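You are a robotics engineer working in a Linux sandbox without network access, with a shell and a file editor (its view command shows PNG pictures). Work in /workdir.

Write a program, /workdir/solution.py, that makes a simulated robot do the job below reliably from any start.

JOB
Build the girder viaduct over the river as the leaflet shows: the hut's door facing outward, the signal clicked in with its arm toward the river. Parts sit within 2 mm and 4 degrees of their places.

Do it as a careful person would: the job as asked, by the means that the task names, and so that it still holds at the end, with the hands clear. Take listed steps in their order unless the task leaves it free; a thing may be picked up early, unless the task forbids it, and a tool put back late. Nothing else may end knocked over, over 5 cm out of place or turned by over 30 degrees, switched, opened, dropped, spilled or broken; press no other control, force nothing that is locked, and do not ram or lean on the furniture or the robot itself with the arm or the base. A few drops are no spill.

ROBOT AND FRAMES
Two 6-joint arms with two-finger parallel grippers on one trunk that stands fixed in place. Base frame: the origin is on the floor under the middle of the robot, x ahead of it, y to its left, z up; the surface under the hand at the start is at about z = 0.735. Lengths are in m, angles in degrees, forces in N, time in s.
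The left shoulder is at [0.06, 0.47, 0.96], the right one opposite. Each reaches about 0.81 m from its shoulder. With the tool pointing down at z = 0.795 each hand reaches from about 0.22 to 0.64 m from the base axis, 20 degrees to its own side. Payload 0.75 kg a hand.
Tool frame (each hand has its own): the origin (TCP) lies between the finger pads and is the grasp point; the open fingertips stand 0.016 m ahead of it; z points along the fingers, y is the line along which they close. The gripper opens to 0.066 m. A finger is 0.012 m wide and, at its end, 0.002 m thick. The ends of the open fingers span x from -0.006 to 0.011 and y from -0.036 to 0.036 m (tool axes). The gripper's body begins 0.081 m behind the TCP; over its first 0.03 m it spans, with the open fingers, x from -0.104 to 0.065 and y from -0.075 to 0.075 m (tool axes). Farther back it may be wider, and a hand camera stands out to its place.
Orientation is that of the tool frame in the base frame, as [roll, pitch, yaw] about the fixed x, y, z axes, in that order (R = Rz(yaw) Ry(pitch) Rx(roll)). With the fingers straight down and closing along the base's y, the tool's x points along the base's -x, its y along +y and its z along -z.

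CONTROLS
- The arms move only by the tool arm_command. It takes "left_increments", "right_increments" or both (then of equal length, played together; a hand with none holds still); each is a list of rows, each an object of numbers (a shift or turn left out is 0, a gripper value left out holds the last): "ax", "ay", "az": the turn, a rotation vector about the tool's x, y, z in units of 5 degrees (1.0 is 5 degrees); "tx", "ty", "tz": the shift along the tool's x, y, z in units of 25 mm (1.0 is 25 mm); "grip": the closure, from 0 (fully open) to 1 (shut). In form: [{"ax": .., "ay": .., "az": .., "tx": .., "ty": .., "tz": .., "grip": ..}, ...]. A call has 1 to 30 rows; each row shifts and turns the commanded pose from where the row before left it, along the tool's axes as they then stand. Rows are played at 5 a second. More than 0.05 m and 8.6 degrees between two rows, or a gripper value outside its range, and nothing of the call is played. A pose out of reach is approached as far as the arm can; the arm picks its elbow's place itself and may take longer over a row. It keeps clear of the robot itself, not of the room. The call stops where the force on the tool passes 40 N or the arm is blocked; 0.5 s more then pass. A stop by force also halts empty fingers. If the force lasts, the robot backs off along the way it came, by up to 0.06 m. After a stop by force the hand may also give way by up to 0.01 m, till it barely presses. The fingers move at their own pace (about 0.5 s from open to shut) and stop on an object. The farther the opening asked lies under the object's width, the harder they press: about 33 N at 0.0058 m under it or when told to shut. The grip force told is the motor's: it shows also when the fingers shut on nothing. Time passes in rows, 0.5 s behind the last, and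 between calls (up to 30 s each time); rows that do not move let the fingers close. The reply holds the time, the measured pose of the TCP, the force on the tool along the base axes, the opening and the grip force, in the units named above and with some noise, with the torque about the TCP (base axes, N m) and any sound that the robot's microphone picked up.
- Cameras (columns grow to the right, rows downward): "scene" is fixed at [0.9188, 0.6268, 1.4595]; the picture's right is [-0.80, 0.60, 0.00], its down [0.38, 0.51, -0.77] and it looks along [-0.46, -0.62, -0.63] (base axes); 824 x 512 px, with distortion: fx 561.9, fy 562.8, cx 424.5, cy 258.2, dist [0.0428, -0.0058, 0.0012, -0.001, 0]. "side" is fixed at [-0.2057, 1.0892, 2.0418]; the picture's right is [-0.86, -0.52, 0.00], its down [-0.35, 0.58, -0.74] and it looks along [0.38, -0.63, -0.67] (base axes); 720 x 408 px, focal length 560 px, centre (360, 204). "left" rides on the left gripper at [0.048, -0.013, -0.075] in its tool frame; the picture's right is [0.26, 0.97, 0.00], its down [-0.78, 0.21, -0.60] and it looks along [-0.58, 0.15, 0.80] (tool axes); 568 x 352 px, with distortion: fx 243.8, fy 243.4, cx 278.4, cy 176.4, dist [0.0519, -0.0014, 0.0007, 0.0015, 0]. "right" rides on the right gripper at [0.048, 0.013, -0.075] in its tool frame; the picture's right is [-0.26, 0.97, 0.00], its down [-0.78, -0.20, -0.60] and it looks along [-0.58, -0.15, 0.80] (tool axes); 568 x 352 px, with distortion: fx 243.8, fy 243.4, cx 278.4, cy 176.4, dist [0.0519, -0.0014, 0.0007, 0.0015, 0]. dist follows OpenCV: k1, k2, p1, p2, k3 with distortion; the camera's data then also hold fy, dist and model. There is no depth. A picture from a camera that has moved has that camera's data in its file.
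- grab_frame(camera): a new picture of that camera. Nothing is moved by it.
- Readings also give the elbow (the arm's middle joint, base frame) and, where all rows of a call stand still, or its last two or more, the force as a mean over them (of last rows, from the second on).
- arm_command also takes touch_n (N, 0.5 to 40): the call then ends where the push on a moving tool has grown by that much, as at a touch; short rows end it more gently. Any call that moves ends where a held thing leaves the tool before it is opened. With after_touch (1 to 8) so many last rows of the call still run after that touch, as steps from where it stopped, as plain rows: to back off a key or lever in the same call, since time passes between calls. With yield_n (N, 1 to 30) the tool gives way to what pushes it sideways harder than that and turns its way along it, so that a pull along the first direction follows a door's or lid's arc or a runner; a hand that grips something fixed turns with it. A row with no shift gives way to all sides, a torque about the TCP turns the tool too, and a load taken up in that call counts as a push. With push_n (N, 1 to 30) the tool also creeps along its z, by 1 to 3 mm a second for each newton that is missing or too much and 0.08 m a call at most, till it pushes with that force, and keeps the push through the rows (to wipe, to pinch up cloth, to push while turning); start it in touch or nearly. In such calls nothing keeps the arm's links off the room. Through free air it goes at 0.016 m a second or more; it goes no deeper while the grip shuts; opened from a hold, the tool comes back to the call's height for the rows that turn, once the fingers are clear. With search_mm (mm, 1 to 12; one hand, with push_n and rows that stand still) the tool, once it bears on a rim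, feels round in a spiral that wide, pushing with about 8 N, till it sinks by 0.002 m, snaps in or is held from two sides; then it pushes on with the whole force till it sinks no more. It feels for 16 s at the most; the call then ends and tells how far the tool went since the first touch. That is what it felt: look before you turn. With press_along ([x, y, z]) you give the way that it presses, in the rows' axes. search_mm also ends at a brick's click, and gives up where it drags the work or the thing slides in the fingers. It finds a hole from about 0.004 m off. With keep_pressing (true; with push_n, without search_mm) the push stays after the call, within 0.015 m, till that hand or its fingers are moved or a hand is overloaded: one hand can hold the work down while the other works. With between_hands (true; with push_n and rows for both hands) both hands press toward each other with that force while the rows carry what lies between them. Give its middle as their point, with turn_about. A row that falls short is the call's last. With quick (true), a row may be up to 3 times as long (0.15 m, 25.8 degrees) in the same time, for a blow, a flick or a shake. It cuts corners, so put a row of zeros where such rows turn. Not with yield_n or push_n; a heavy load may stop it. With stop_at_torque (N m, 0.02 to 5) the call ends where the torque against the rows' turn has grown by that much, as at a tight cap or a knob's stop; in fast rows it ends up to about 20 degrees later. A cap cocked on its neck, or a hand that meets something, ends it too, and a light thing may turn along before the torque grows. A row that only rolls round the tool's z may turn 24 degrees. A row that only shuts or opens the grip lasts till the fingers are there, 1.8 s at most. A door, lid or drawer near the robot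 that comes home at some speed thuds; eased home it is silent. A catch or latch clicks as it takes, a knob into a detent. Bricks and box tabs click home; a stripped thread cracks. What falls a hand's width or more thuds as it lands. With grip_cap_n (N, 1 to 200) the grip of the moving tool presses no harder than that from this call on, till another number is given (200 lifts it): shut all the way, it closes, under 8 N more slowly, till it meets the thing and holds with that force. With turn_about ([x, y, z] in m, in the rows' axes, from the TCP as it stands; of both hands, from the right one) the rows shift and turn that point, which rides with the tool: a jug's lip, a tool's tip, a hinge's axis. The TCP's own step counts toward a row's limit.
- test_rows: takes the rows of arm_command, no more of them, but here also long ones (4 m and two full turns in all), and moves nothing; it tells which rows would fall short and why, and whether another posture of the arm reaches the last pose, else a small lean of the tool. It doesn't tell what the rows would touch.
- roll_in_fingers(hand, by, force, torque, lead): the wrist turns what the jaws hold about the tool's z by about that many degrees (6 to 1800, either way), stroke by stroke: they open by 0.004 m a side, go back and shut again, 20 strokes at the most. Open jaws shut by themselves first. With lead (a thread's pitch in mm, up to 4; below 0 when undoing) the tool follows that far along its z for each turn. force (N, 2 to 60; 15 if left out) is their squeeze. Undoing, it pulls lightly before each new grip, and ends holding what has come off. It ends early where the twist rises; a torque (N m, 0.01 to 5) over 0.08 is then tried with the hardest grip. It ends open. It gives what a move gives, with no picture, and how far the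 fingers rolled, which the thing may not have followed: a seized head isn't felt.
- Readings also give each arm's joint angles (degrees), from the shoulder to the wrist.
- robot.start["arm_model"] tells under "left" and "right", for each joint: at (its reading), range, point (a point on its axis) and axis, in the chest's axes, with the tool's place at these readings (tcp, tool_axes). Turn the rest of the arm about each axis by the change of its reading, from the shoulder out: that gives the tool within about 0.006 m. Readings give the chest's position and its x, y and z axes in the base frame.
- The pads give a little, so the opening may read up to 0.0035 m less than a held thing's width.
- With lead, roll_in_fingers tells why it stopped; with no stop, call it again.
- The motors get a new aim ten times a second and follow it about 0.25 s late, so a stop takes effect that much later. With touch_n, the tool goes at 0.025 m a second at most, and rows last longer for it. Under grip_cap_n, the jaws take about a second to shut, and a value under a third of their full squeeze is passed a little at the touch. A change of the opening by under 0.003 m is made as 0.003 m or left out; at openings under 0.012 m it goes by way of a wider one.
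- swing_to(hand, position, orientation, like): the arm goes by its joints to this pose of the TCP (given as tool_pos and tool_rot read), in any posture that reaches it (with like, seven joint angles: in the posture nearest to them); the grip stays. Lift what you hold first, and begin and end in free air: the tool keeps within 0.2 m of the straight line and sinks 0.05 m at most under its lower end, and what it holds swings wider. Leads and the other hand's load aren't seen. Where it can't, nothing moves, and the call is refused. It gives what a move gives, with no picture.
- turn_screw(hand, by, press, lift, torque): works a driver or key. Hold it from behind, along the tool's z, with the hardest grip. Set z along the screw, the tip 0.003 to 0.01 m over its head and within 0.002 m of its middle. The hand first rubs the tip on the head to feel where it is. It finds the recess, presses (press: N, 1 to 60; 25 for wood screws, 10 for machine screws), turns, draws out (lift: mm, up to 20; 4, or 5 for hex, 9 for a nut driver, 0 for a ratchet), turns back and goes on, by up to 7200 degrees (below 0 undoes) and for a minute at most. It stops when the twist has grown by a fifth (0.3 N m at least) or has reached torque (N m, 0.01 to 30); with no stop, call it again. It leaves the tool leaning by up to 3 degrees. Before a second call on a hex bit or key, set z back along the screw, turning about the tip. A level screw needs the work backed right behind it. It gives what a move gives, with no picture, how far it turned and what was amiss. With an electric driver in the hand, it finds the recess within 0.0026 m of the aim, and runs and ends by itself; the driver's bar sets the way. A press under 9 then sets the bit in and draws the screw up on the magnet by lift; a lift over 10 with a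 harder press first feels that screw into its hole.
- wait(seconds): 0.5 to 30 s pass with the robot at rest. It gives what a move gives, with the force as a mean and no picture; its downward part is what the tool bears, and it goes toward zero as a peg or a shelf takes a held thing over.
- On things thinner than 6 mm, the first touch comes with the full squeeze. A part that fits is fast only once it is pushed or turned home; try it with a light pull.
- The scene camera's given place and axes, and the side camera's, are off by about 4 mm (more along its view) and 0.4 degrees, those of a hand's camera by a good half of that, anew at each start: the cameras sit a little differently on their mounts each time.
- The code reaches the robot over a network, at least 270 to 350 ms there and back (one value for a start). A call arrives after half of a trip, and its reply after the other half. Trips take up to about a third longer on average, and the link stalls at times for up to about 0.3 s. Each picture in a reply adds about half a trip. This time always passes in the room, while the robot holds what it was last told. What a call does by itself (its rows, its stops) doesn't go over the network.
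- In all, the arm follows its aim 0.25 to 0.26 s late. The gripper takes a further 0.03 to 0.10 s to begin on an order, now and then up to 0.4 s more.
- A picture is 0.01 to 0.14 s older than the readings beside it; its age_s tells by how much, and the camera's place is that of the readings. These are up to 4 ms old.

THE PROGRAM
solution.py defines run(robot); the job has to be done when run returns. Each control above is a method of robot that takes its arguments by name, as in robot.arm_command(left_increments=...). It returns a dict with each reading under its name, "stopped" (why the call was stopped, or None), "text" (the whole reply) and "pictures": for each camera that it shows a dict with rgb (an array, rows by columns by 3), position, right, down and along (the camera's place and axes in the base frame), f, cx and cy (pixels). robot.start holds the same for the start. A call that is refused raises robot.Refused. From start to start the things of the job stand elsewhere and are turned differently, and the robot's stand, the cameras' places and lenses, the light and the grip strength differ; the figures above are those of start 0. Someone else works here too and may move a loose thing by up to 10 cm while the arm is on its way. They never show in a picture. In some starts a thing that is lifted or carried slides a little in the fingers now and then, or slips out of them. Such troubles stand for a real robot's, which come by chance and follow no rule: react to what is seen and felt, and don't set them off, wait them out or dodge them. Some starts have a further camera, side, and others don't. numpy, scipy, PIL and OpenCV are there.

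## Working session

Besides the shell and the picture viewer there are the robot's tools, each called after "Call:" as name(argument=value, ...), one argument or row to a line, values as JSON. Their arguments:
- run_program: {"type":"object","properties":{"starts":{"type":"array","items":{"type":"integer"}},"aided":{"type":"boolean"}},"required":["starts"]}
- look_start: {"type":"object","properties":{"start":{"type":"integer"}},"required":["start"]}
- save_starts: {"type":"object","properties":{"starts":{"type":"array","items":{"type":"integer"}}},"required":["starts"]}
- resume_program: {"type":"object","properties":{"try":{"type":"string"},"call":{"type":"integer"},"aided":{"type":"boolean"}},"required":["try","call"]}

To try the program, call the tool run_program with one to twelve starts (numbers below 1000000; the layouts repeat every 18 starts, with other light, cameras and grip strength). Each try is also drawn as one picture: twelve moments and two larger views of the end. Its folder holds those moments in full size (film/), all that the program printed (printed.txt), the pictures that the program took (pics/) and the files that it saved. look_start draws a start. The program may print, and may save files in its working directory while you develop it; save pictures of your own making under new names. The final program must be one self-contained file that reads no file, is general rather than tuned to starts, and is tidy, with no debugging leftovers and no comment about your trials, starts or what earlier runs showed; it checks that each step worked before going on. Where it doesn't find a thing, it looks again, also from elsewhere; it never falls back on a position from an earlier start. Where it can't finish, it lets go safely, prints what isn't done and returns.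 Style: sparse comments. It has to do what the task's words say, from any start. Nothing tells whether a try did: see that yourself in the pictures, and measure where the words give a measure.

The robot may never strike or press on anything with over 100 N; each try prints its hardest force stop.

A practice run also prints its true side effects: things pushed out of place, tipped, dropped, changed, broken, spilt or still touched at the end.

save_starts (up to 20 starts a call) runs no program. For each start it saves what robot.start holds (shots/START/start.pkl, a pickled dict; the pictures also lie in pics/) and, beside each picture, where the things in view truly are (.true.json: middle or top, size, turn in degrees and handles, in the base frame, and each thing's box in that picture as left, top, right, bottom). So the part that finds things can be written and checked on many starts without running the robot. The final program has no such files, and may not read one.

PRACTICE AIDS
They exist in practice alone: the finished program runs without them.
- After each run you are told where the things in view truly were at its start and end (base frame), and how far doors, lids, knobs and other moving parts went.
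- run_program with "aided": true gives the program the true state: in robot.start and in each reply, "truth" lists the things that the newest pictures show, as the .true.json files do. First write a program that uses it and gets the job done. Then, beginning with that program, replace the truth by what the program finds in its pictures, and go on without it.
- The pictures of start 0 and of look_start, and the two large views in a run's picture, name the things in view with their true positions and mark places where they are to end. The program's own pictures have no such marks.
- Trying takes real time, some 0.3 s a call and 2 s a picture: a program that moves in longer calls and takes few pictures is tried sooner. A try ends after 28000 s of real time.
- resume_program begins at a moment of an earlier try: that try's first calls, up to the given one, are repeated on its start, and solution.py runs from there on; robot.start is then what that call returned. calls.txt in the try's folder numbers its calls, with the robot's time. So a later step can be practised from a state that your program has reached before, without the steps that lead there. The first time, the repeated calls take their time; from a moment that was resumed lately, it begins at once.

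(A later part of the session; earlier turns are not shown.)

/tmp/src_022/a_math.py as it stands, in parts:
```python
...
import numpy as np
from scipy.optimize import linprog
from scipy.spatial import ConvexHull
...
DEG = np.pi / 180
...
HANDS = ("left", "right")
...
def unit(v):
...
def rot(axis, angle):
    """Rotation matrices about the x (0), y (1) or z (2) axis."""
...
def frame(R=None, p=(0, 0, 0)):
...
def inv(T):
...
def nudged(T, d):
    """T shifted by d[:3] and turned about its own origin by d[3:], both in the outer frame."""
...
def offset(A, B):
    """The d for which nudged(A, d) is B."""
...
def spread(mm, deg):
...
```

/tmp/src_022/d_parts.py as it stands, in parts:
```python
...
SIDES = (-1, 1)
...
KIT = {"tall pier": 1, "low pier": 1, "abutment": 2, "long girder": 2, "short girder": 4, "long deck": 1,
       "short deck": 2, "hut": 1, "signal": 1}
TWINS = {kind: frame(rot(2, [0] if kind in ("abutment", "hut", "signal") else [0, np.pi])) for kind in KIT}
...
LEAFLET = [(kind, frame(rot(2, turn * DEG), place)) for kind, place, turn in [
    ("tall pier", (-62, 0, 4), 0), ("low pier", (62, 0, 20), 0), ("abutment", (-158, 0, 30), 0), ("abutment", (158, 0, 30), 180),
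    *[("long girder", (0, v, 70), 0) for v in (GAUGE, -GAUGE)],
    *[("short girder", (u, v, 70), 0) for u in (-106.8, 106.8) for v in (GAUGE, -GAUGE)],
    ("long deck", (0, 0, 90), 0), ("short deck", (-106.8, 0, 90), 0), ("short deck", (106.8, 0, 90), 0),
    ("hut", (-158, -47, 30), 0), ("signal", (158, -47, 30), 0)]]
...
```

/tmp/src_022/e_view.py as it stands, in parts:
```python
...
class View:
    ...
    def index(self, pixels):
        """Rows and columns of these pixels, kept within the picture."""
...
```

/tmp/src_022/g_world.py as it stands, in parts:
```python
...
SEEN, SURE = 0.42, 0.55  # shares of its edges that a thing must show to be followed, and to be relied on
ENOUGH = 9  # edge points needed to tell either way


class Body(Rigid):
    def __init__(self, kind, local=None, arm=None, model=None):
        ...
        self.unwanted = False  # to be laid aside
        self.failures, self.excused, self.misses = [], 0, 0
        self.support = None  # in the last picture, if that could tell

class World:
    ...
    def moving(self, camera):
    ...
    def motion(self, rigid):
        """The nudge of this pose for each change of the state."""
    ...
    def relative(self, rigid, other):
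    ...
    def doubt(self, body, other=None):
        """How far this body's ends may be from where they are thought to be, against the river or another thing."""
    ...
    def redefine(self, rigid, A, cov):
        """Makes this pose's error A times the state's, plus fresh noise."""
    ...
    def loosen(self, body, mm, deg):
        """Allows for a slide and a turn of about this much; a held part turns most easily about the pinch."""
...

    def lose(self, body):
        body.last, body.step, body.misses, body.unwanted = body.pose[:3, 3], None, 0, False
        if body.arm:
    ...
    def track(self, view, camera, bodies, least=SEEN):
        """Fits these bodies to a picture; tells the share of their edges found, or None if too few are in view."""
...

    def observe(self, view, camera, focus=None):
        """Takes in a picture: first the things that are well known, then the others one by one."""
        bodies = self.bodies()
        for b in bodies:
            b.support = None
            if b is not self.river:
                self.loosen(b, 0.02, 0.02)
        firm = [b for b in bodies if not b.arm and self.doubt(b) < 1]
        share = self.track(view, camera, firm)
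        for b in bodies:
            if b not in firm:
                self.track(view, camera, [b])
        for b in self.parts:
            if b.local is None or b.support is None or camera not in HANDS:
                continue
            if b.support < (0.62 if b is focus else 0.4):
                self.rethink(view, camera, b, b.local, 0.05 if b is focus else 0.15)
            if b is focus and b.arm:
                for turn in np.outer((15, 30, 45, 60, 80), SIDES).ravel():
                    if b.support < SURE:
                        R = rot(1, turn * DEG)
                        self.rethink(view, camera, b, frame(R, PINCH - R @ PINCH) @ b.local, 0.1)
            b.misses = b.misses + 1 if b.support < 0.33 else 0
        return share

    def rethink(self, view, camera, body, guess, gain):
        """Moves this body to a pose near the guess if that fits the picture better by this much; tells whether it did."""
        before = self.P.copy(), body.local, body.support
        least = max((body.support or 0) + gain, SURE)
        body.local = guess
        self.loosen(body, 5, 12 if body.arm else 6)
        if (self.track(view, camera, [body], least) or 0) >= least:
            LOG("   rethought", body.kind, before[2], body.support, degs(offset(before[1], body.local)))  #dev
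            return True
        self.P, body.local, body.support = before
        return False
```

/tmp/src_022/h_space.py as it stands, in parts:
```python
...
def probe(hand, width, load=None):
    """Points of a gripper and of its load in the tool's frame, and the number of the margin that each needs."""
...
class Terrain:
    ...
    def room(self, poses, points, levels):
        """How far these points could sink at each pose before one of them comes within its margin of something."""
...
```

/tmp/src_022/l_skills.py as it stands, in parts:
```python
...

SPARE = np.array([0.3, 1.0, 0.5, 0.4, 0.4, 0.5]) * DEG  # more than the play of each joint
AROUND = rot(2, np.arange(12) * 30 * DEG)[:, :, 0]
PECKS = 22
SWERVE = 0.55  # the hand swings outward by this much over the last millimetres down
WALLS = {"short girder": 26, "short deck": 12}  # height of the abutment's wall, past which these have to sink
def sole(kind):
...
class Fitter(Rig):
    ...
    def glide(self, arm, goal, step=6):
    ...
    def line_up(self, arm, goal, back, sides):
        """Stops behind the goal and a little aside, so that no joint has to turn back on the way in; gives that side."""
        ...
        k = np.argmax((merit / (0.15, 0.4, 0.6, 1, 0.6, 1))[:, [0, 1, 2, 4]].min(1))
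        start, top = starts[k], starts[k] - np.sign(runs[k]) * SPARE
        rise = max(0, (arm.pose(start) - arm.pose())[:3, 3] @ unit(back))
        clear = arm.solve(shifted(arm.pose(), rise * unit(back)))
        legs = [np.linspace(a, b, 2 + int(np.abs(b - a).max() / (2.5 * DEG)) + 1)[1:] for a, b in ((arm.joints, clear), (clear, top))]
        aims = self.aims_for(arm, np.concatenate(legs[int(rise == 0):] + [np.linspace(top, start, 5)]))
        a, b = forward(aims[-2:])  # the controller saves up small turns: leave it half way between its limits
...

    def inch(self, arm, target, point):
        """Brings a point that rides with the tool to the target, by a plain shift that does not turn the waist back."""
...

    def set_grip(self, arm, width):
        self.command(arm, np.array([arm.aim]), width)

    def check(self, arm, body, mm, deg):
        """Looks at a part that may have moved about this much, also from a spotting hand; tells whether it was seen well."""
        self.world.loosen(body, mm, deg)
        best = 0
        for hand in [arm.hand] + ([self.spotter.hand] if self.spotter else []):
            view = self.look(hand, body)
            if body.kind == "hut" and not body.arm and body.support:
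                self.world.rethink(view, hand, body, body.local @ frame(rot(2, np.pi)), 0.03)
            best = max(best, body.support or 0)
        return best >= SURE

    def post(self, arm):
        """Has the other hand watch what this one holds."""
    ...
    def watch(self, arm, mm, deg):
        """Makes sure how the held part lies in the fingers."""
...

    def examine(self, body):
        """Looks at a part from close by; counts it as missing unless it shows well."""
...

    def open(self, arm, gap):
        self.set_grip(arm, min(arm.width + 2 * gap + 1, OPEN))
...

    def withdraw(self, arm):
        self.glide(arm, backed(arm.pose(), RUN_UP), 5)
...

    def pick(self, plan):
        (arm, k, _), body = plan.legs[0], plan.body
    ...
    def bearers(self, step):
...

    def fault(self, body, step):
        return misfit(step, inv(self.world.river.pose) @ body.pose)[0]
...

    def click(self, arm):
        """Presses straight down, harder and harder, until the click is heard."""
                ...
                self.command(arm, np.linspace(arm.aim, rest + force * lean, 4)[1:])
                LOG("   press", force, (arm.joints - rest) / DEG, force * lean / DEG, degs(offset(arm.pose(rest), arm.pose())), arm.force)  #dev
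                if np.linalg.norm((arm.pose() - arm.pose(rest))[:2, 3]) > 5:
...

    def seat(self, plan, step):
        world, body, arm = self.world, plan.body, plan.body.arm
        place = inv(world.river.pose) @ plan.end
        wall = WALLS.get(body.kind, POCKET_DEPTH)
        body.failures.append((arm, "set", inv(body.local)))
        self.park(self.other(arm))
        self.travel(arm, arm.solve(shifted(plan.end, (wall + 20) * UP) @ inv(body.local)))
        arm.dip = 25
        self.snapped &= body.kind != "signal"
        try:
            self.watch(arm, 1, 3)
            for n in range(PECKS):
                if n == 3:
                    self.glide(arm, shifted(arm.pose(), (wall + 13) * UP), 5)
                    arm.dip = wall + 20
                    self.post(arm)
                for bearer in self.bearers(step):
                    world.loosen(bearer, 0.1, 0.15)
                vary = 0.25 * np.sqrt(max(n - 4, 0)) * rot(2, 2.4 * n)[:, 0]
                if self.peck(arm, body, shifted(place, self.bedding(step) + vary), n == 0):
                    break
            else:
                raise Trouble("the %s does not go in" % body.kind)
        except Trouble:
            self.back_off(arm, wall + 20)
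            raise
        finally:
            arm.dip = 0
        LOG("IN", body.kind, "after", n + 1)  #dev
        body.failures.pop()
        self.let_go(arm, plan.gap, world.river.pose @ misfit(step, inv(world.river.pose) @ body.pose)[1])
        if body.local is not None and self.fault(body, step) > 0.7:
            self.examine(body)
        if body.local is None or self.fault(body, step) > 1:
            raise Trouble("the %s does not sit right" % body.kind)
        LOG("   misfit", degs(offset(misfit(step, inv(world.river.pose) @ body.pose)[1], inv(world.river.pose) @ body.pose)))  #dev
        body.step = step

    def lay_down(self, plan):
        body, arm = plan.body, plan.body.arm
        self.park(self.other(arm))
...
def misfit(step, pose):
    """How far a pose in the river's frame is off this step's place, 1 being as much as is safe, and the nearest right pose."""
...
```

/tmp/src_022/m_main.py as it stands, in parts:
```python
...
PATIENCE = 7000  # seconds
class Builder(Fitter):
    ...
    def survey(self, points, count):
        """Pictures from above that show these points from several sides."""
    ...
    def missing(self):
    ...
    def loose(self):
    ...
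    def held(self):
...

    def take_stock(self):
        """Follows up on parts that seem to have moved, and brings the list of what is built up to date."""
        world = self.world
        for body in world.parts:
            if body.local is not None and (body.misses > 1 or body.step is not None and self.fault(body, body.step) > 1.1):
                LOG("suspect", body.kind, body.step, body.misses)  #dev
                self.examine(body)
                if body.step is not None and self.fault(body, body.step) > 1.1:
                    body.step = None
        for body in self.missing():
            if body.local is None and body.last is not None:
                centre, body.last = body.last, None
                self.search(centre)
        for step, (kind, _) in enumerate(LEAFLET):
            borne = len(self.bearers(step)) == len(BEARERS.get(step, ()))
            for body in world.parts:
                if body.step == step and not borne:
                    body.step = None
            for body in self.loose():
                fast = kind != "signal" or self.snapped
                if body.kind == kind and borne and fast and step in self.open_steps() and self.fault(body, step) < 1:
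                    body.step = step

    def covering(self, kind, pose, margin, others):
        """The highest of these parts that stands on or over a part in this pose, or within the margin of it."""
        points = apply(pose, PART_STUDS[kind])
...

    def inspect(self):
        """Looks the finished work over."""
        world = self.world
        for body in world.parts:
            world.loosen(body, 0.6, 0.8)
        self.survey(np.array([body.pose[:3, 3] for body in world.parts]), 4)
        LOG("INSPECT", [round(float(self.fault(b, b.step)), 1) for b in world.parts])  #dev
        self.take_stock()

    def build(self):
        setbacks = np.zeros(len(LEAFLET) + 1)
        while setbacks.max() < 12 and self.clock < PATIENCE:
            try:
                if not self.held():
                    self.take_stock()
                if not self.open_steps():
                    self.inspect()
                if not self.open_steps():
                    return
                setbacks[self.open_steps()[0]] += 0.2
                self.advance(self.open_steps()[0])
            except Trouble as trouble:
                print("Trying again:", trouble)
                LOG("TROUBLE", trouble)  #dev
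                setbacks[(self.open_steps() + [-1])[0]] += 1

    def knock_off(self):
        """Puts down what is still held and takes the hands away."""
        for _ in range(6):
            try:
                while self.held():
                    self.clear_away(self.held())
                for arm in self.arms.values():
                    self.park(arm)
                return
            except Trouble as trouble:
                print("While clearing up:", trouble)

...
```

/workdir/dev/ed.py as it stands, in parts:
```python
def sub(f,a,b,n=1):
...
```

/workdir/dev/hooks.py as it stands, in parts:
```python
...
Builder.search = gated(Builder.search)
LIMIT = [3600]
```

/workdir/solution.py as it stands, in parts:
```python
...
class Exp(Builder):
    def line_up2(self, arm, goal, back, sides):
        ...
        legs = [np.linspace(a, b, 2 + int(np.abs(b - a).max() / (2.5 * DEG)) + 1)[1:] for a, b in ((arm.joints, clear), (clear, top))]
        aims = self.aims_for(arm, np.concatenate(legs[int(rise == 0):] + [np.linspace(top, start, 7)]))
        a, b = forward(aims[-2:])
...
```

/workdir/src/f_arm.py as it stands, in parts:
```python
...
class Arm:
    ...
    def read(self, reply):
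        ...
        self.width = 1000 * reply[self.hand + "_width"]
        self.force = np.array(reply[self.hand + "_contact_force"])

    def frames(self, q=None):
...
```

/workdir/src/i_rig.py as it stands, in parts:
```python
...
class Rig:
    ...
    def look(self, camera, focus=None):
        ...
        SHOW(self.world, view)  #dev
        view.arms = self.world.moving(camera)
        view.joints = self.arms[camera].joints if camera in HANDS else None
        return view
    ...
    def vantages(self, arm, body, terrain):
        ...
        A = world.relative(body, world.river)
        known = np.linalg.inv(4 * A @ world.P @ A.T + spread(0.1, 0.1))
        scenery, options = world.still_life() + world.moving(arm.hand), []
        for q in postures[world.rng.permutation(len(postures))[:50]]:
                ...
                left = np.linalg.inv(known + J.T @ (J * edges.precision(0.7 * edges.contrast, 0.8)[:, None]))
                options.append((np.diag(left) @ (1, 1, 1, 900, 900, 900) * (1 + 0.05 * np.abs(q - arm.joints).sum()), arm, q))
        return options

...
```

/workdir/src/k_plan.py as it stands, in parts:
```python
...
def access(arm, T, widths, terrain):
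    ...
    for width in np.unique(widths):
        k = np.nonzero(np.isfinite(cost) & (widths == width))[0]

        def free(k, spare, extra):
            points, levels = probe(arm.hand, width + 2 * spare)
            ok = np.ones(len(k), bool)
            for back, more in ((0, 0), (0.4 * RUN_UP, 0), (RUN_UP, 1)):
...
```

```bash
cd /workdir; python - <<'EOF'
import sys; sys.path.insert(0,"dev")
from ed import sub
sub("a_math.py","from scipy.optimize import linprog","from scipy.optimize import linprog, nnls")
sub("f_arm.py",'''        self.force = np.array(reply[self.hand + "_contact_force"])
''','')
# ---- world
sub("g_world.py",'''ENOUGH = 9  # edge points needed to tell either way
''','''ENOUGH = 9  # edge points needed to tell either way
PLAY = {kind: spread((0.6, 0.6, 0.25), (0.4, 0.4, 0.6)) if "deck" in kind else spread((0.4, 0.4, 0.2), (0.6, 0.6, 0.4))
        if "girder" in kind else spread(0.18, (0.2, 0.2, 0.5)) for kind in KIT}  # of a part in its seat
''')
sub("g_world.py",'''        self.failures, self.excused, self.misses = [], 0, 0
''','''        self.failures, self.excused = [], 0
        self.misses = 0  # pictures in a row that did not show it where it is thought to be
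        self.eyes = []  # where it was last looked at from
''')
sub("g_world.py",'''    def lose(self, body):
''','''    def misfit(self, body, step):
        """How far a part is off this step's place, 1 being as much as is safe, and the nearest right pose."""
        kind, place = LEAFLET[step]
        seats = self.river.pose @ place @ TWINS[kind]
        errors = [max(np.linalg.norm(d[:3]) / 1.8, np.linalg.norm(d[3:]) / (3.5 * DEG)) for d in (offset(T, body.pose) for T in seats)]
        return min(errors), seats[np.argmin(errors)]

    def settle(self, body, kept):
        """Draws a built part toward its seat, in which it has a little play."""
        seat = self.misfit(body, body.step)[1]
        body.local = nudged(seat, kept * offset(seat, body.local))
        self.redefine(body, self.motion(body) - (1 - kept) * self.relative(body, self.river), (1 - kept ** 2) * PLAY[body.kind])

    def lose(self, body):
''')
s=open("src/g_world.py").read()
s=s[:s.index("    def observe(self")]+'''    def observe(self, view, camera, focus=None):
        """Takes in a picture: first the things that are well known, then the others one by one."""
        bodies = self.bodies()
        for b in bodies:
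            b.support = None
            if b.step is not None:
                self.settle(b, 0.9)
            elif b is not self.river:
                self.loosen(b, 0.02, 0.02)
        firm = [b for b in bodies if not b.arm and self.doubt(b) < 1]
        share = self.track(view, camera, firm)
        for b in bodies:
            if b not in firm:
                self.track(view, camera, [b])
        for b in self.parts:
            if b.local is not None and b.support is not None and camera in HANDS:
                self.question(view, camera, b, b is focus)
        return share

    def question(self, view, camera, body, keenly):
        """Tries other poses for a part that does not show well, and counts the pictures that speak against it."""
        built, odd = body.step is not None, False
        if body.support < ((0.4, 0.62), (0.5, 0.8))[built][keenly]:
            odd = self.rethink(view, camera, body, body.local, 0.15 - keenly * (0.05 if built else 0.1))
        if keenly and body.arm:
            for turn in np.outer((15, 30, 45, 60, 80), SIDES).ravel():
                if body.support < SURE:
                    R = rot(1, turn * DEG)
                    self.rethink(view, camera, body, frame(R, PINCH - R @ PINCH) @ body.local, 0.1)
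        elif keenly and body.kind == "hut":
            odd |= self.rethink(view, camera, body, body.local @ frame(rot(2, np.pi)), 0.03)
        body.misses = body.misses + 1 if body.support < 0.33 or built and odd else 0

    def rethink(self, view, camera, body, guess, gain):
        """Tells whether another pose near the guess fits the picture better by this much; a loose part is moved there."""
        before = self.P.copy(), body.local, body.support
        least = max(body.support + gain, SURE)
        body.local = guess
        self.loosen(body, 5, 12 if body.arm else 6)
        better = (self.track(view, camera, [body], least) or 0) >= least and body.support is not None
        LOG("   rethought", body.kind, body.step, before[2], body.support, degs(offset(before[1], body.local))) if better else None  #dev
        if body.step is not None:
            better = better and self.misfit(body, body.step)[0] > 1.1
        if body.step is not None or not better:
            self.P, body.local, body.support = before
        return better
'''
open("src/g_world.py","w").write(s)
# ---- rig
sub("i_rig.py",'''        view.arms = self.world.moving(camera)
''','''        if focus:
            focus.eyes = [view.pose[:3, 3]] + focus.eyes[:2]
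        view.arms = self.world.moving(camera)
''')
sub("i_rig.py",'''        known = np.linalg.inv(4 * A @ world.P @ A.T + spread(0.1, 0.1))
''','''        known = np.linalg.inv(4 * A @ world.P @ A.T + spread(0.1, 0.1) * (1 if body.step is None else 100))
        earlier = unit(np.reshape(body.eyes, (-1, 3)) - focus)
''')
sub("i_rig.py",'''                options.append((np.diag(left) @ (1, 1, 1, 900, 900, 900) * (1 + 0.05 * np.abs(q - arm.joints).sum()), arm, q))
''','''                stale = np.exp((earlier @ unit(view.pose[:3, 3] - focus) - 1) / 0.1).sum()
                options.append((np.diag(left) @ (1, 1, 1, 900, 900, 900) * (1 + stale + 0.05 * np.abs(q - arm.joints).sum()), arm, q))
''')
# ---- planner
sub("k_plan.py",'''        k = np.nonzero(np.isfinite(cost) & (widths == width))[0]

''','''        k = np.nonzero(np.isfinite(cost) & (widths == width))[0]
        shut = terrain.room(T[k], *probe(arm.hand, width)) > 0
        cost[k[~shut]], k = np.inf, k[shut]

''')
EOF
```

```text
(no output)
```

```bash
cd /workdir; python - <<'EOF'
import sys; sys.path.insert(0,"dev")
from ed import sub
f="l_skills.py"
sub(f,"SPARE = np.array([0.3, 1.0, 0.5, 0.4, 0.4, 0.5]) * DEG","SPARE = np.array([0.3, 1.3, 0.8, 0.5, 0.5, 0.6]) * DEG")
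sub(f,"SWERVE = 0.55 ","SWERVE = 0.2 ")
sub(f,"starts[k] - np.sign(runs[k]) * SPARE\n","starts[k] - np.sign(runs[k]) * np.maximum(SPARE, np.abs(runs[k]) * 10 / np.linalg.norm(back))\n")
sub(f,"[np.linspace(top, start, 5)]","[np.linspace(top, start, 7)]")
s=open("src/"+f).read()
def between(a,b,new):
    global s
    i=s.index(a); j=s.index(b,i) if b else len(s); s=s[:i]+new+s[j:]
between("    def inch(","    def set_grip",'''    def inch(self, arm, target, point, way=UP):
        """Shifts a point that rides with the tool to the target, above all across the way, turning no main joint back."""
        miss = target - apply(arm.pose(arm.arrival), point[None])[0]
        A = forward(arm.aim)
        turns = (inverse(shifted(np.array([A] * 3), np.eye(3) / 10)) - arm.aim)[:, :3].T
        moves, weights = np.linalg.inv(turns) * np.sign(arm.drag[:3]), np.eye(3) - 0.65 * np.outer(way, way)
        move = moves @ nnls(weights @ moves, weights @ miss)[0]
        shares = np.linspace(0, 1, 2 + int(np.linalg.norm(move) / 3.5))[1:]
        self.command(arm, np.array([inverse(shifted(A, move * t)) for t in shares]))

''')
between("    def check(","    def post(",'''    def check(self, arm, body, mm, deg):
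        """Looks at a part that may have moved about this much, also from a spotting hand; tells whether it was seen well."""
        self.world.loosen(body, mm, deg)
        best = 0
        for hand in [arm.hand] + ([self.spotter.hand] if self.spotter else []):
            self.look(hand, body)
            best = max(best, body.support or 0)
        return best >= SURE

''')
between("    def examine(","    def open(",'''    def idle(self):
        return [arm for arm in self.arms.values() if not arm.held]

    def examine(self, body):
        """Looks at a loose part from close by; counts it as missing unless it shows well."""
        seen = 0
        for _ in range(3):
            arm = self.go_and_see(self.idle(), body) if seen < 2 else None
            if arm:
                seen += self.check(arm, body, *((0.3, 0.5) if seen else (1.5, 2)))
        body.misses = 0
        if not seen:
            self.world.lose(body)

    def verify(self, body, arm=None):
        """Looks whether a built part sits in its place, first from where this arm is; if not, it counts as loose."""
        votes = 0
        for _ in range(4):
            arm = arm or self.go_and_see(self.idle(), body)
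            body.misses = 0
            if arm:
                self.look(arm.hand, body)
                votes += -1 if body.misses else (body.support or 0) >= SURE
            arm = None
            if not -2 < votes < 1:
                break
        LOG("   verified", body.kind, votes)  #dev
        body.misses = 0
        if votes < 0:
            body.step = None
            self.examine(body)

''')
between("    def withdraw(","    def pick(",'''    def withdraw(self, arm, distance=RUN_UP):
        self.glide(arm, backed(arm.pose(), distance), 5)

    def run_up(self, arm, body, grasp, opening):
        """How far behind a grasp the open fingers have to stop to be well clear of things."""
        backs = RUN_UP + 13 * np.arange(4)
        poses = np.array([backed(grasp, back) for back in backs])
        q, terrain, shape = arm.solve(body.pose @ poses), self.terrain(), probe(arm.hand, opening)
        possible = (leeway(q) > 2 * DEG) & ~self.blocked(arm, q, terrain, shape, 1)
        clear = 1 + 2 * (overlap(body.kind, poses, opening) < -9) + ~self.blocked(arm, q, terrain, shape, 2)
        return backs[np.argmax(possible * clear)]

    def take(self, arm, body, grasp, width, gap):
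        """Shuts the fingers on a part, from this pose of the tool on it."""
        planned, opening = body.pose @ grasp, min(width + 2 * gap, OPEN)
        run = self.run_up(arm, body, grasp, opening)
        self.travel(arm, arm.solve(backed(planned, run)), grip=opening)
        if not self.check(arm, body, 1, 1.5):
            if not body.arm:
                self.world.lose(body)
            raise Trouble("the %s is not where it was" % body.kind)
        goal = body.pose @ grasp
        if np.linalg.norm(offset(planned, goal) * (1, 1, 1, 60, 60, 60)) > 14:
            raise Trouble("the %s has moved" % body.kind)
        try:
            way, near = goal[:3, 2], run - 14
            side = self.line_up(arm, goal, -near * way, 2.2 * AROUND @ goal[:3, :3].T)
            for back in [*np.linspace(near, 5, 1 + int(near / 10))[1:], 0]:
                self.inch(arm, goal[:3, 3] - back * way + back / near * side, np.zeros(3), way)
            miss = (inv(goal) @ arm.pose())[:3, 3]  #dev
            try:
                self.set_grip(arm, 0)
            except Trouble:
                self.set_grip(arm, 0)
            LOG("shut", arm.width, width, miss, run)  #dev
            if not -3.5 < arm.width - width < 1.5 + 0.1 * width or arm.width < 1.5:
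                raise Trouble("the fingers did not shut on the " + body.kind)
        except Trouble:
            self.set_grip(arm, opening)
            self.withdraw(arm, run)
            if body.local is not None:
                self.world.loosen(body, 3, 5)
            raise

''')
between("    def fault(","    def click(",'''    def doubted(self, body, misses):
        """Whether more pictures than these speak against a part, and nothing built rests on it."""
        return body.local is not None and body.misses > misses and not any(body in self.bearers(b.step) for b in self.world.parts)

    def bedding(self, step):
        """How far the parts on which this one will rest stand off their own places."""
        kind, place = LEAFLET[step]
        feet, shifts = apply(self.world.river.pose @ place, sole(kind)) - UP, [np.zeros(3)]
        for body in self.bearers(step):
            if self.doubted(body, 2):
                raise Trouble("the %s under the %s may have been disturbed" % (body.kind, kind))
            seat = self.world.misfit(body, body.step)[1]
            under = feet[depth_in(body.model.solids, apply(inv(seat), feet)) > -2]
            shifts.append((apply(body.pose @ inv(seat), under) - under).mean(0) * (1, 1, 0))
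        return np.mean(shifts[1:] or shifts, 0)

    def peck(self, arm, body, place, trim, fresh):
        """Lowers the held part once onto its place, given in the river's frame; tells whether it has gone in."""
        river, feet = self.world.river, sole(body.kind)
        wall = WALLS.get(body.kind, POCKET_DEPTH)
        sides = 2.6 * AROUND if wall == POCKET_DEPTH else np.array([(-1.4 * np.sign(place[0, 3]), 5 * s, 0) for s in SIDES])

        def miss():
            return offset(river.pose @ place, body.pose)

        def lower(height, aside=0):
            self.inch(arm, (river.pose @ place)[:3, 3] + height * UP + trim + aside, body.local[:3, 3])
            LOG("      ", height, degs(miss()))  #dev

        for _ in range(3):
            goal = shifted(river.pose @ place, POCKET_DEPTH * UP + trim) @ inv(body.local)
            if np.linalg.norm(offset(goal, arm.pose())[3:]) > 12 * DEG or leeway(arm.solve(goal)) < -DEG:
                raise Trouble("the %s has turned in the fingers" % body.kind)
            side = self.line_up(arm, goal, (wall + 7) * UP, sides @ river.pose[:3, :3].T)
            if not fresh:
                self.watch(arm, 0.5, 2.5)
                fresh = True
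            LOG("   top", degs(miss()))  #dev
            ends = np.cross(miss()[3:], feet @ body.pose[:3, :3].T)
            if np.abs(ends[:, :2]).max() < 0.3 and np.abs(miss()[3:5]).max() < 0.9 * DEG:
                break
        for height in sorted({wall + 8.5, wall + 5.5, wall + 2.5, min(wall + 2.5, 20.5), 11.5, 8.5, POCKET_DEPTH}, reverse=True):
            arm.free = height > POCKET_DEPTH
            lower(height, side * (height - POCKET_DEPTH) / (wall + 7))
            if POCKET_DEPTH < height < wall < height + 6:
                self.watch(arm, 0.3, 2)
            if miss()[2] > height + 4 or np.abs(miss()[3:]).max() > 2 * DEG:
                arm.free = False
                return False
        for height in (2.5, 1, 0):
            lower(height)
            if self.snapped and body.kind == "signal":
                return True
            if miss()[2] > 5:
                break
            self.watch(arm, 0.7, 2.5)
            proud = (apply(inv(river.pose) @ body.pose, feet) - apply(place, feet))[:, 2].max()
            LOG("   proud", proud, degs(miss()))  #dev
            if proud < 3.2:
                return body.kind != "signal" or self.click(arm)
            if proud > 5:
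                break
        return False

''')
s=s.replace(", degs(offset(arm.pose(rest), arm.pose())), arm.force)  #dev",", degs(offset(arm.pose(rest), arm.pose())))  #dev")
between("    def seat(",None,'''    def seat(self, plan, step):
        world, body, arm = self.world, plan.body, plan.body.arm
        place = inv(world.river.pose) @ plan.end
        wall = WALLS.get(body.kind, POCKET_DEPTH)
        body.failures.append((arm, "set", inv(body.local)))
        self.park(self.other(arm))
        self.travel(arm, arm.solve(shifted(plan.end, (wall + 20) * UP) @ inv(body.local)))
        arm.dip = 25
        self.snapped &= body.kind != "signal"
        trim = SWERVE * unit((arm.base.local[:3, 3] - body.pose[:3, 3]) * (1, 1, 0))
        try:
            self.watch(arm, 1, 3)
            for n in range(PECKS):
                if n == 3:
                    self.glide(arm, shifted(arm.pose(), (wall + 13) * UP), 5)
                    arm.dip = wall + 20
                    self.post(arm)
                vary = 0.25 * np.sqrt(max(n - 4, 0)) * rot(2, 2.4 * n)[:, 0]
                aim = shifted(place, (self.bedding(step) + vary) @ world.river.pose[:3, :3])
                if self.peck(arm, body, aim, trim, n == 0):
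                    break
                miss = offset(world.river.pose @ aim, body.pose)[:3]
                trim = trim - np.clip(miss, -1.2, 1.2) * (1, 1, 0) * (miss[2] < POCKET_DEPTH + 1) / (n + 4)
            else:
                raise Trouble("the %s does not go in" % body.kind)
        except Trouble:
            self.back_off(arm, wall + 20)
            raise
        finally:
            arm.dip = 0
        LOG("IN", body.kind, "after", n + 1, "trim", trim)  #dev
        body.failures.pop()
        self.let_go(arm, plan.gap, world.misfit(body, step)[1], step)
        self.verify(body, arm)
        if body.step is None and (body.local is None or world.misfit(body, step)[0] > 1):
            raise Trouble("the %s does not sit right" % body.kind)
        LOG("   misfit", degs(offset(world.misfit(body, step)[1], body.pose)))  #dev

    def lay_down(self, plan):
        body, arm = plan.body, plan.body.arm
        self.park(self.other(arm))
        self.travel(arm, arm.solve(shifted(plan.end, 25 * UP) @ inv(body.local)))
        spare = 1.5 if self.check(arm, body, 1, 3) else 6
        self.glide(arm, shifted(plan.end, 10 * UP) @ inv(body.local), 4)
        self.inch(arm, plan.end[:3, 3] + spare * UP, body.local[:3, 3])
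        self.let_go(arm, plan.gap, plan.goal)
        if not self.check(arm, body, 1, 1.5):
            self.examine(body)

    def let_go(self, arm, gap, rest, step=None):
        """Leaves the held part, which should come to rest in this pose; it is in doubt until it has been seen there."""
        body, arm.held = arm.held, None
        body.unwanted, body.step, body.misses = False, step, 2
        self.world.put(body, rest, spread(0.3, 0.5), self.world.river)
        self.open(arm, gap)
        self.park(self.other(arm))
        self.withdraw(arm)
''')
open("src/"+f,"w").write(s)

s=open("src/m_main.py").read()
between("    def take_stock(","    def covering(",'''    def take_stock(self):
        """Follows up on parts that seem to have moved, and brings the list of what is built up to date."""
        world = self.world
        for body in world.parts[::-1]:
            if body.step is not None and self.doubted(body, 2 if self.held() else 1):
                LOG("suspect", body.kind, body.step, body.misses)  #dev
                self.verify(body)
            elif body.step is None and not self.held() and self.doubted(body, 1):
                LOG("suspect", body.kind, body.step, body.misses)  #dev
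                self.examine(body)
        for body in self.missing():
            if body.local is None and body.last is not None and not self.held():
                centre, body.last = body.last, None
                self.search(centre)
        for step, (kind, _) in enumerate(LEAFLET):
            borne = len(self.bearers(step)) == len(BEARERS.get(step, ()))
            for body in world.parts:
                if body.step == step and not borne:
                    body.step = None
            for body in self.loose():
                fast = not body.arm and (kind != "signal" or self.snapped)
                if body.kind == kind and borne and fast and step in self.open_steps() and world.misfit(body, step)[0] < 1:
                    body.step = step

''')
between("    def inspect(","    def knock_off(",'''    def inspect(self):
        """Looks the finished work over."""
        parts = self.world.parts
        self.survey(np.array([body.pose[:3, 3] for body in parts]), 4)
        LOG("INSPECT", [round(float(self.world.misfit(b, b.step)[0]), 1) for b in parts], [b.misses for b in parts])  #dev
        for body in parts:
            body.misses *= 2
        self.take_stock()

    def build(self):
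        setbacks = np.zeros(len(LEAFLET) + 1)
        while setbacks.max() < 12 and self.clock < PATIENCE:
            try:
                self.take_stock()
                if not self.open_steps():
                    self.inspect()
                if not self.open_steps():
                    return
                setbacks[self.open_steps()[0]] += 0.2
                self.advance(self.open_steps()[0])
            except Trouble as trouble:
                print("Trying again:", trouble)
                LOG("TROUBLE", trouble)  #dev
                setbacks[(self.open_steps() + [-1])[0]] += 1

''')
open("src/m_main.py","w").write(s)
EOF
sed -i 's/LIMIT = \[3600\]/LIMIT = [6000]/' dev/hooks.py; python dev/build.py; python -m pyflakes solution.py 2>/dev/null | head; cat dev/sum.sh
```

```text
2524 lines
#!/bin/bash
# compact summary of runs: dev/sum.sh 022
for d in /workdir/runs/$1*; do python - $d <<'P'
import sys,re
d=sys.argv[1]; out=[]
for l in open(d+'/log.txt'):
    p=l.split(None,3)
    if len(p)<4: continue
    t=p[3].strip()
    if t.startswith('IN '): out.append(''.join(x[0] for x in t.split()[1:-2])+t.split()[-1])
    elif t.startswith(('TROUBLE','HEARD','suspect','INSPECT','end, MB')) or 'Error' in l: out.append('[%s %s]'%(p[0],t.replace('TROUBLE the ','!')[:70]) if not t.startswith('end') else '[%s calls, %s s, real %s, %s]'%(p[0],p[1],p[2],t[5:20]))
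    elif t.startswith('search') and 'missing []' not in t: out.append('[%s miss %s]'%(p[0],t.split('missing')[1][:60]))
print(d.split('/')[-1],' '.join(out)[:int(__import__('os').environ.get('W',900))])
P
done
```

```bash
cd /workdir; python - <<'EOF'
import sys; sys.path.insert(0,"dev")
from ed import sub
sub("m_main.py",'''            except Trouble as trouble:
                print("Trying again:", trouble)
                LOG("TROUBLE", trouble)  #dev
''','''            except Exception as trouble:
                print("Trying again:", trouble)
                LOG("TROUBLE", trouble if isinstance(trouble, Trouble) else "BUG " + traceback.format_exc())  #dev
''')
sub("m_main.py",'''        for _ in range(6):
            try:
                while self.held():
                    self.clear_away(self.held())
                for arm in self.arms.values():
                    self.park(arm)
                return
            except Trouble as trouble:
''','''        for _ in range(10):
            try:
                if self.held():
                    self.clear_away(self.held())
                    continue
                for arm in self.arms.values():
                    self.park(arm)
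                return
            except Exception as trouble:
''')
EOF
python dev/build.py; (V=25 python dev/dry.py 0 1 2 3 4 5 6 7 8 > /tmp/d1.txt 2>&1 &) ; V=25 python dev/dry.py 9 10 11 12 13 14 15 16 17 > /tmp/d2.txt 2>&1; sleep 20; cat /tmp/d1.txt /tmp/d2.txt | cut -c1-190
```

```text
2525 lines
0 tall pier [-62.   0.] from [-475. -103.    2.] 31.6 L w52 c[0, 0, 66] > R w20 c[0, -11, 18] > L w28 c[0, 0, 65] > lean 0/6 tilt 50 cam+37 lee 6 5.4s
0 hut [-158.  -47.] from [-262.  121.   -0.] 28.6 L w20 c[-7, 0, 21] > R w20 c[7, 0, 10] > L w30 c[0, 0, 21] > lean 0/0 tilt 40 cam-31 lee 22 5.3s
0 3:32 2:12 2:16 1:0 1:8 1:6 1:9 1:6 1:16 1:1 2:19 2:18 1:1 3:29 2:13 41s
1 hut [-158.  -47.] from [-223.  -17.   -0.] 27.7 L w30 c[0, 0, 21] > R w20 c[0, 0, 10] > L w30 c[0, 0, 21] > lean 0/0 tilt 20 cam-16 lee 25 4.8s
1 1:0 1:12 2:13 1:0 1:1 1:2 1:0 1:1 1:2 1:1 1:1 2:13 1:0 3:28 2:11 18s
2 1:0 1:5 2:14 1:3 1:3 1:2 1:1 1:2 1:2 1:3 1:1 2:12 1:1 1:1 2:11 14s
3 1:0 1:2 2:16 1:0 1:0 1:5 1:1 1:1 1:0 1:1 1:0 2:14 1:0 1:0 2:12 12s
4 1:0 1:1 2:13 1:0 1:0 1:2 1:0 1:1 1:1 1:3 1:0 2:13 1:0 1:0 2:12 14s
5 1:0 1:2 2:14 1:0 1:0 1:1 1:0 1:1 1:0 1:2 1:1 2:14 1:0 1:0 2:12 14s
6 1:0 1:3 2:14 1:0 1:0 1:1 1:1 1:1 1:1 1:2 1:0 2:14 1:1 1:1 1:8 10s
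7 1:0 1:7 2:13 3:23 1:1 1:1 1:0 1:1 1:0 1:1 1:2 2:13 1:0 1:1 2:11 21s
8 1:0 2:13 2:12 1:0 1:0 1:1 1:3 1:1 1:0 1:1 1:2 1:2 1:0 1:0 2:12 12s
9 1:1 2:12 2:15 1:6 1:6 1:6 1:2 1:1 1:0 1:2 1:3 2:13 1:1 1:0 2:12 22s
10 1:0 2:12 2:14 1:0 1:6 1:5 1:1 1:1 1:1 1:3 1:3 2:13 1:0 1:1 2:12 17s
11 abutment [158.   0.] from [316. 112.   0.] 29.2 R w52 c[8, 0, 33] > L w38 c[0, 15, 16] > R w26 c[-6, 13, 56] > lean 0/0 tilt 60 cam-42 lee 6 4.7s
11 short deck [106.8   0. ] from [362. -76.   0.] 45.4 R w44 c[22, 0, 6] > L w44 c[-11, 0, 6] > R w44 c[11, 0, 6] > L w44 c[-22, 0, 6] > lean 0/6 tilt 40 cam-31 lee 6 4.7s
11 hut [-158.  -47.] from [-444.  -91.    6.] 28.0 L w20 c[-7, 0, 21] > R w20 c[7, 0, 10] > L w30 c[0, 0, 21] > lean 0/0 tilt 20 cam+16 lee 19 6.0s
11 1:0 1:1 2:17 3:29 1:3 1:2 1:0 1:1 1:20 1:6 1:1 2:13 4:45 3:28 2:13 31s
12 1:0 1:1 2:16 1:1 1:0 1:1 1:0 1:1 1:6 1:4 1:3 2:13 1:4 1:1 2:11 14s
13 1:0 1:2 2:13 1:0 1:0 1:1 1:0 1:1 1:0 1:1 1:0 2:13 1:0 1:1 2:12 14s
14 1:0 1:1 2:14 1:3 1:0 1:11 1:0 1:1 1:5 1:2 1:0 2:25 1:9 1:0 1:8 10s
15 1:8 2:12 2:13 1:0 1:1 1:20 1:1 1:3 1:0 1:5 1:3 1:2 1:0 1:2 2:12 16s
16 1:1 2:15 2:12 1:0 1:0 1:1 1:3 1:1 1:0 1:1 2:16 1:4 1:0 1:0 2:12 16s
17 1:0 1:10 2:16 1:0 1:2 1:5 1:0 1:1 1:2 1:2 1:1 2:12 1:1 1:8 2:11 13s
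```

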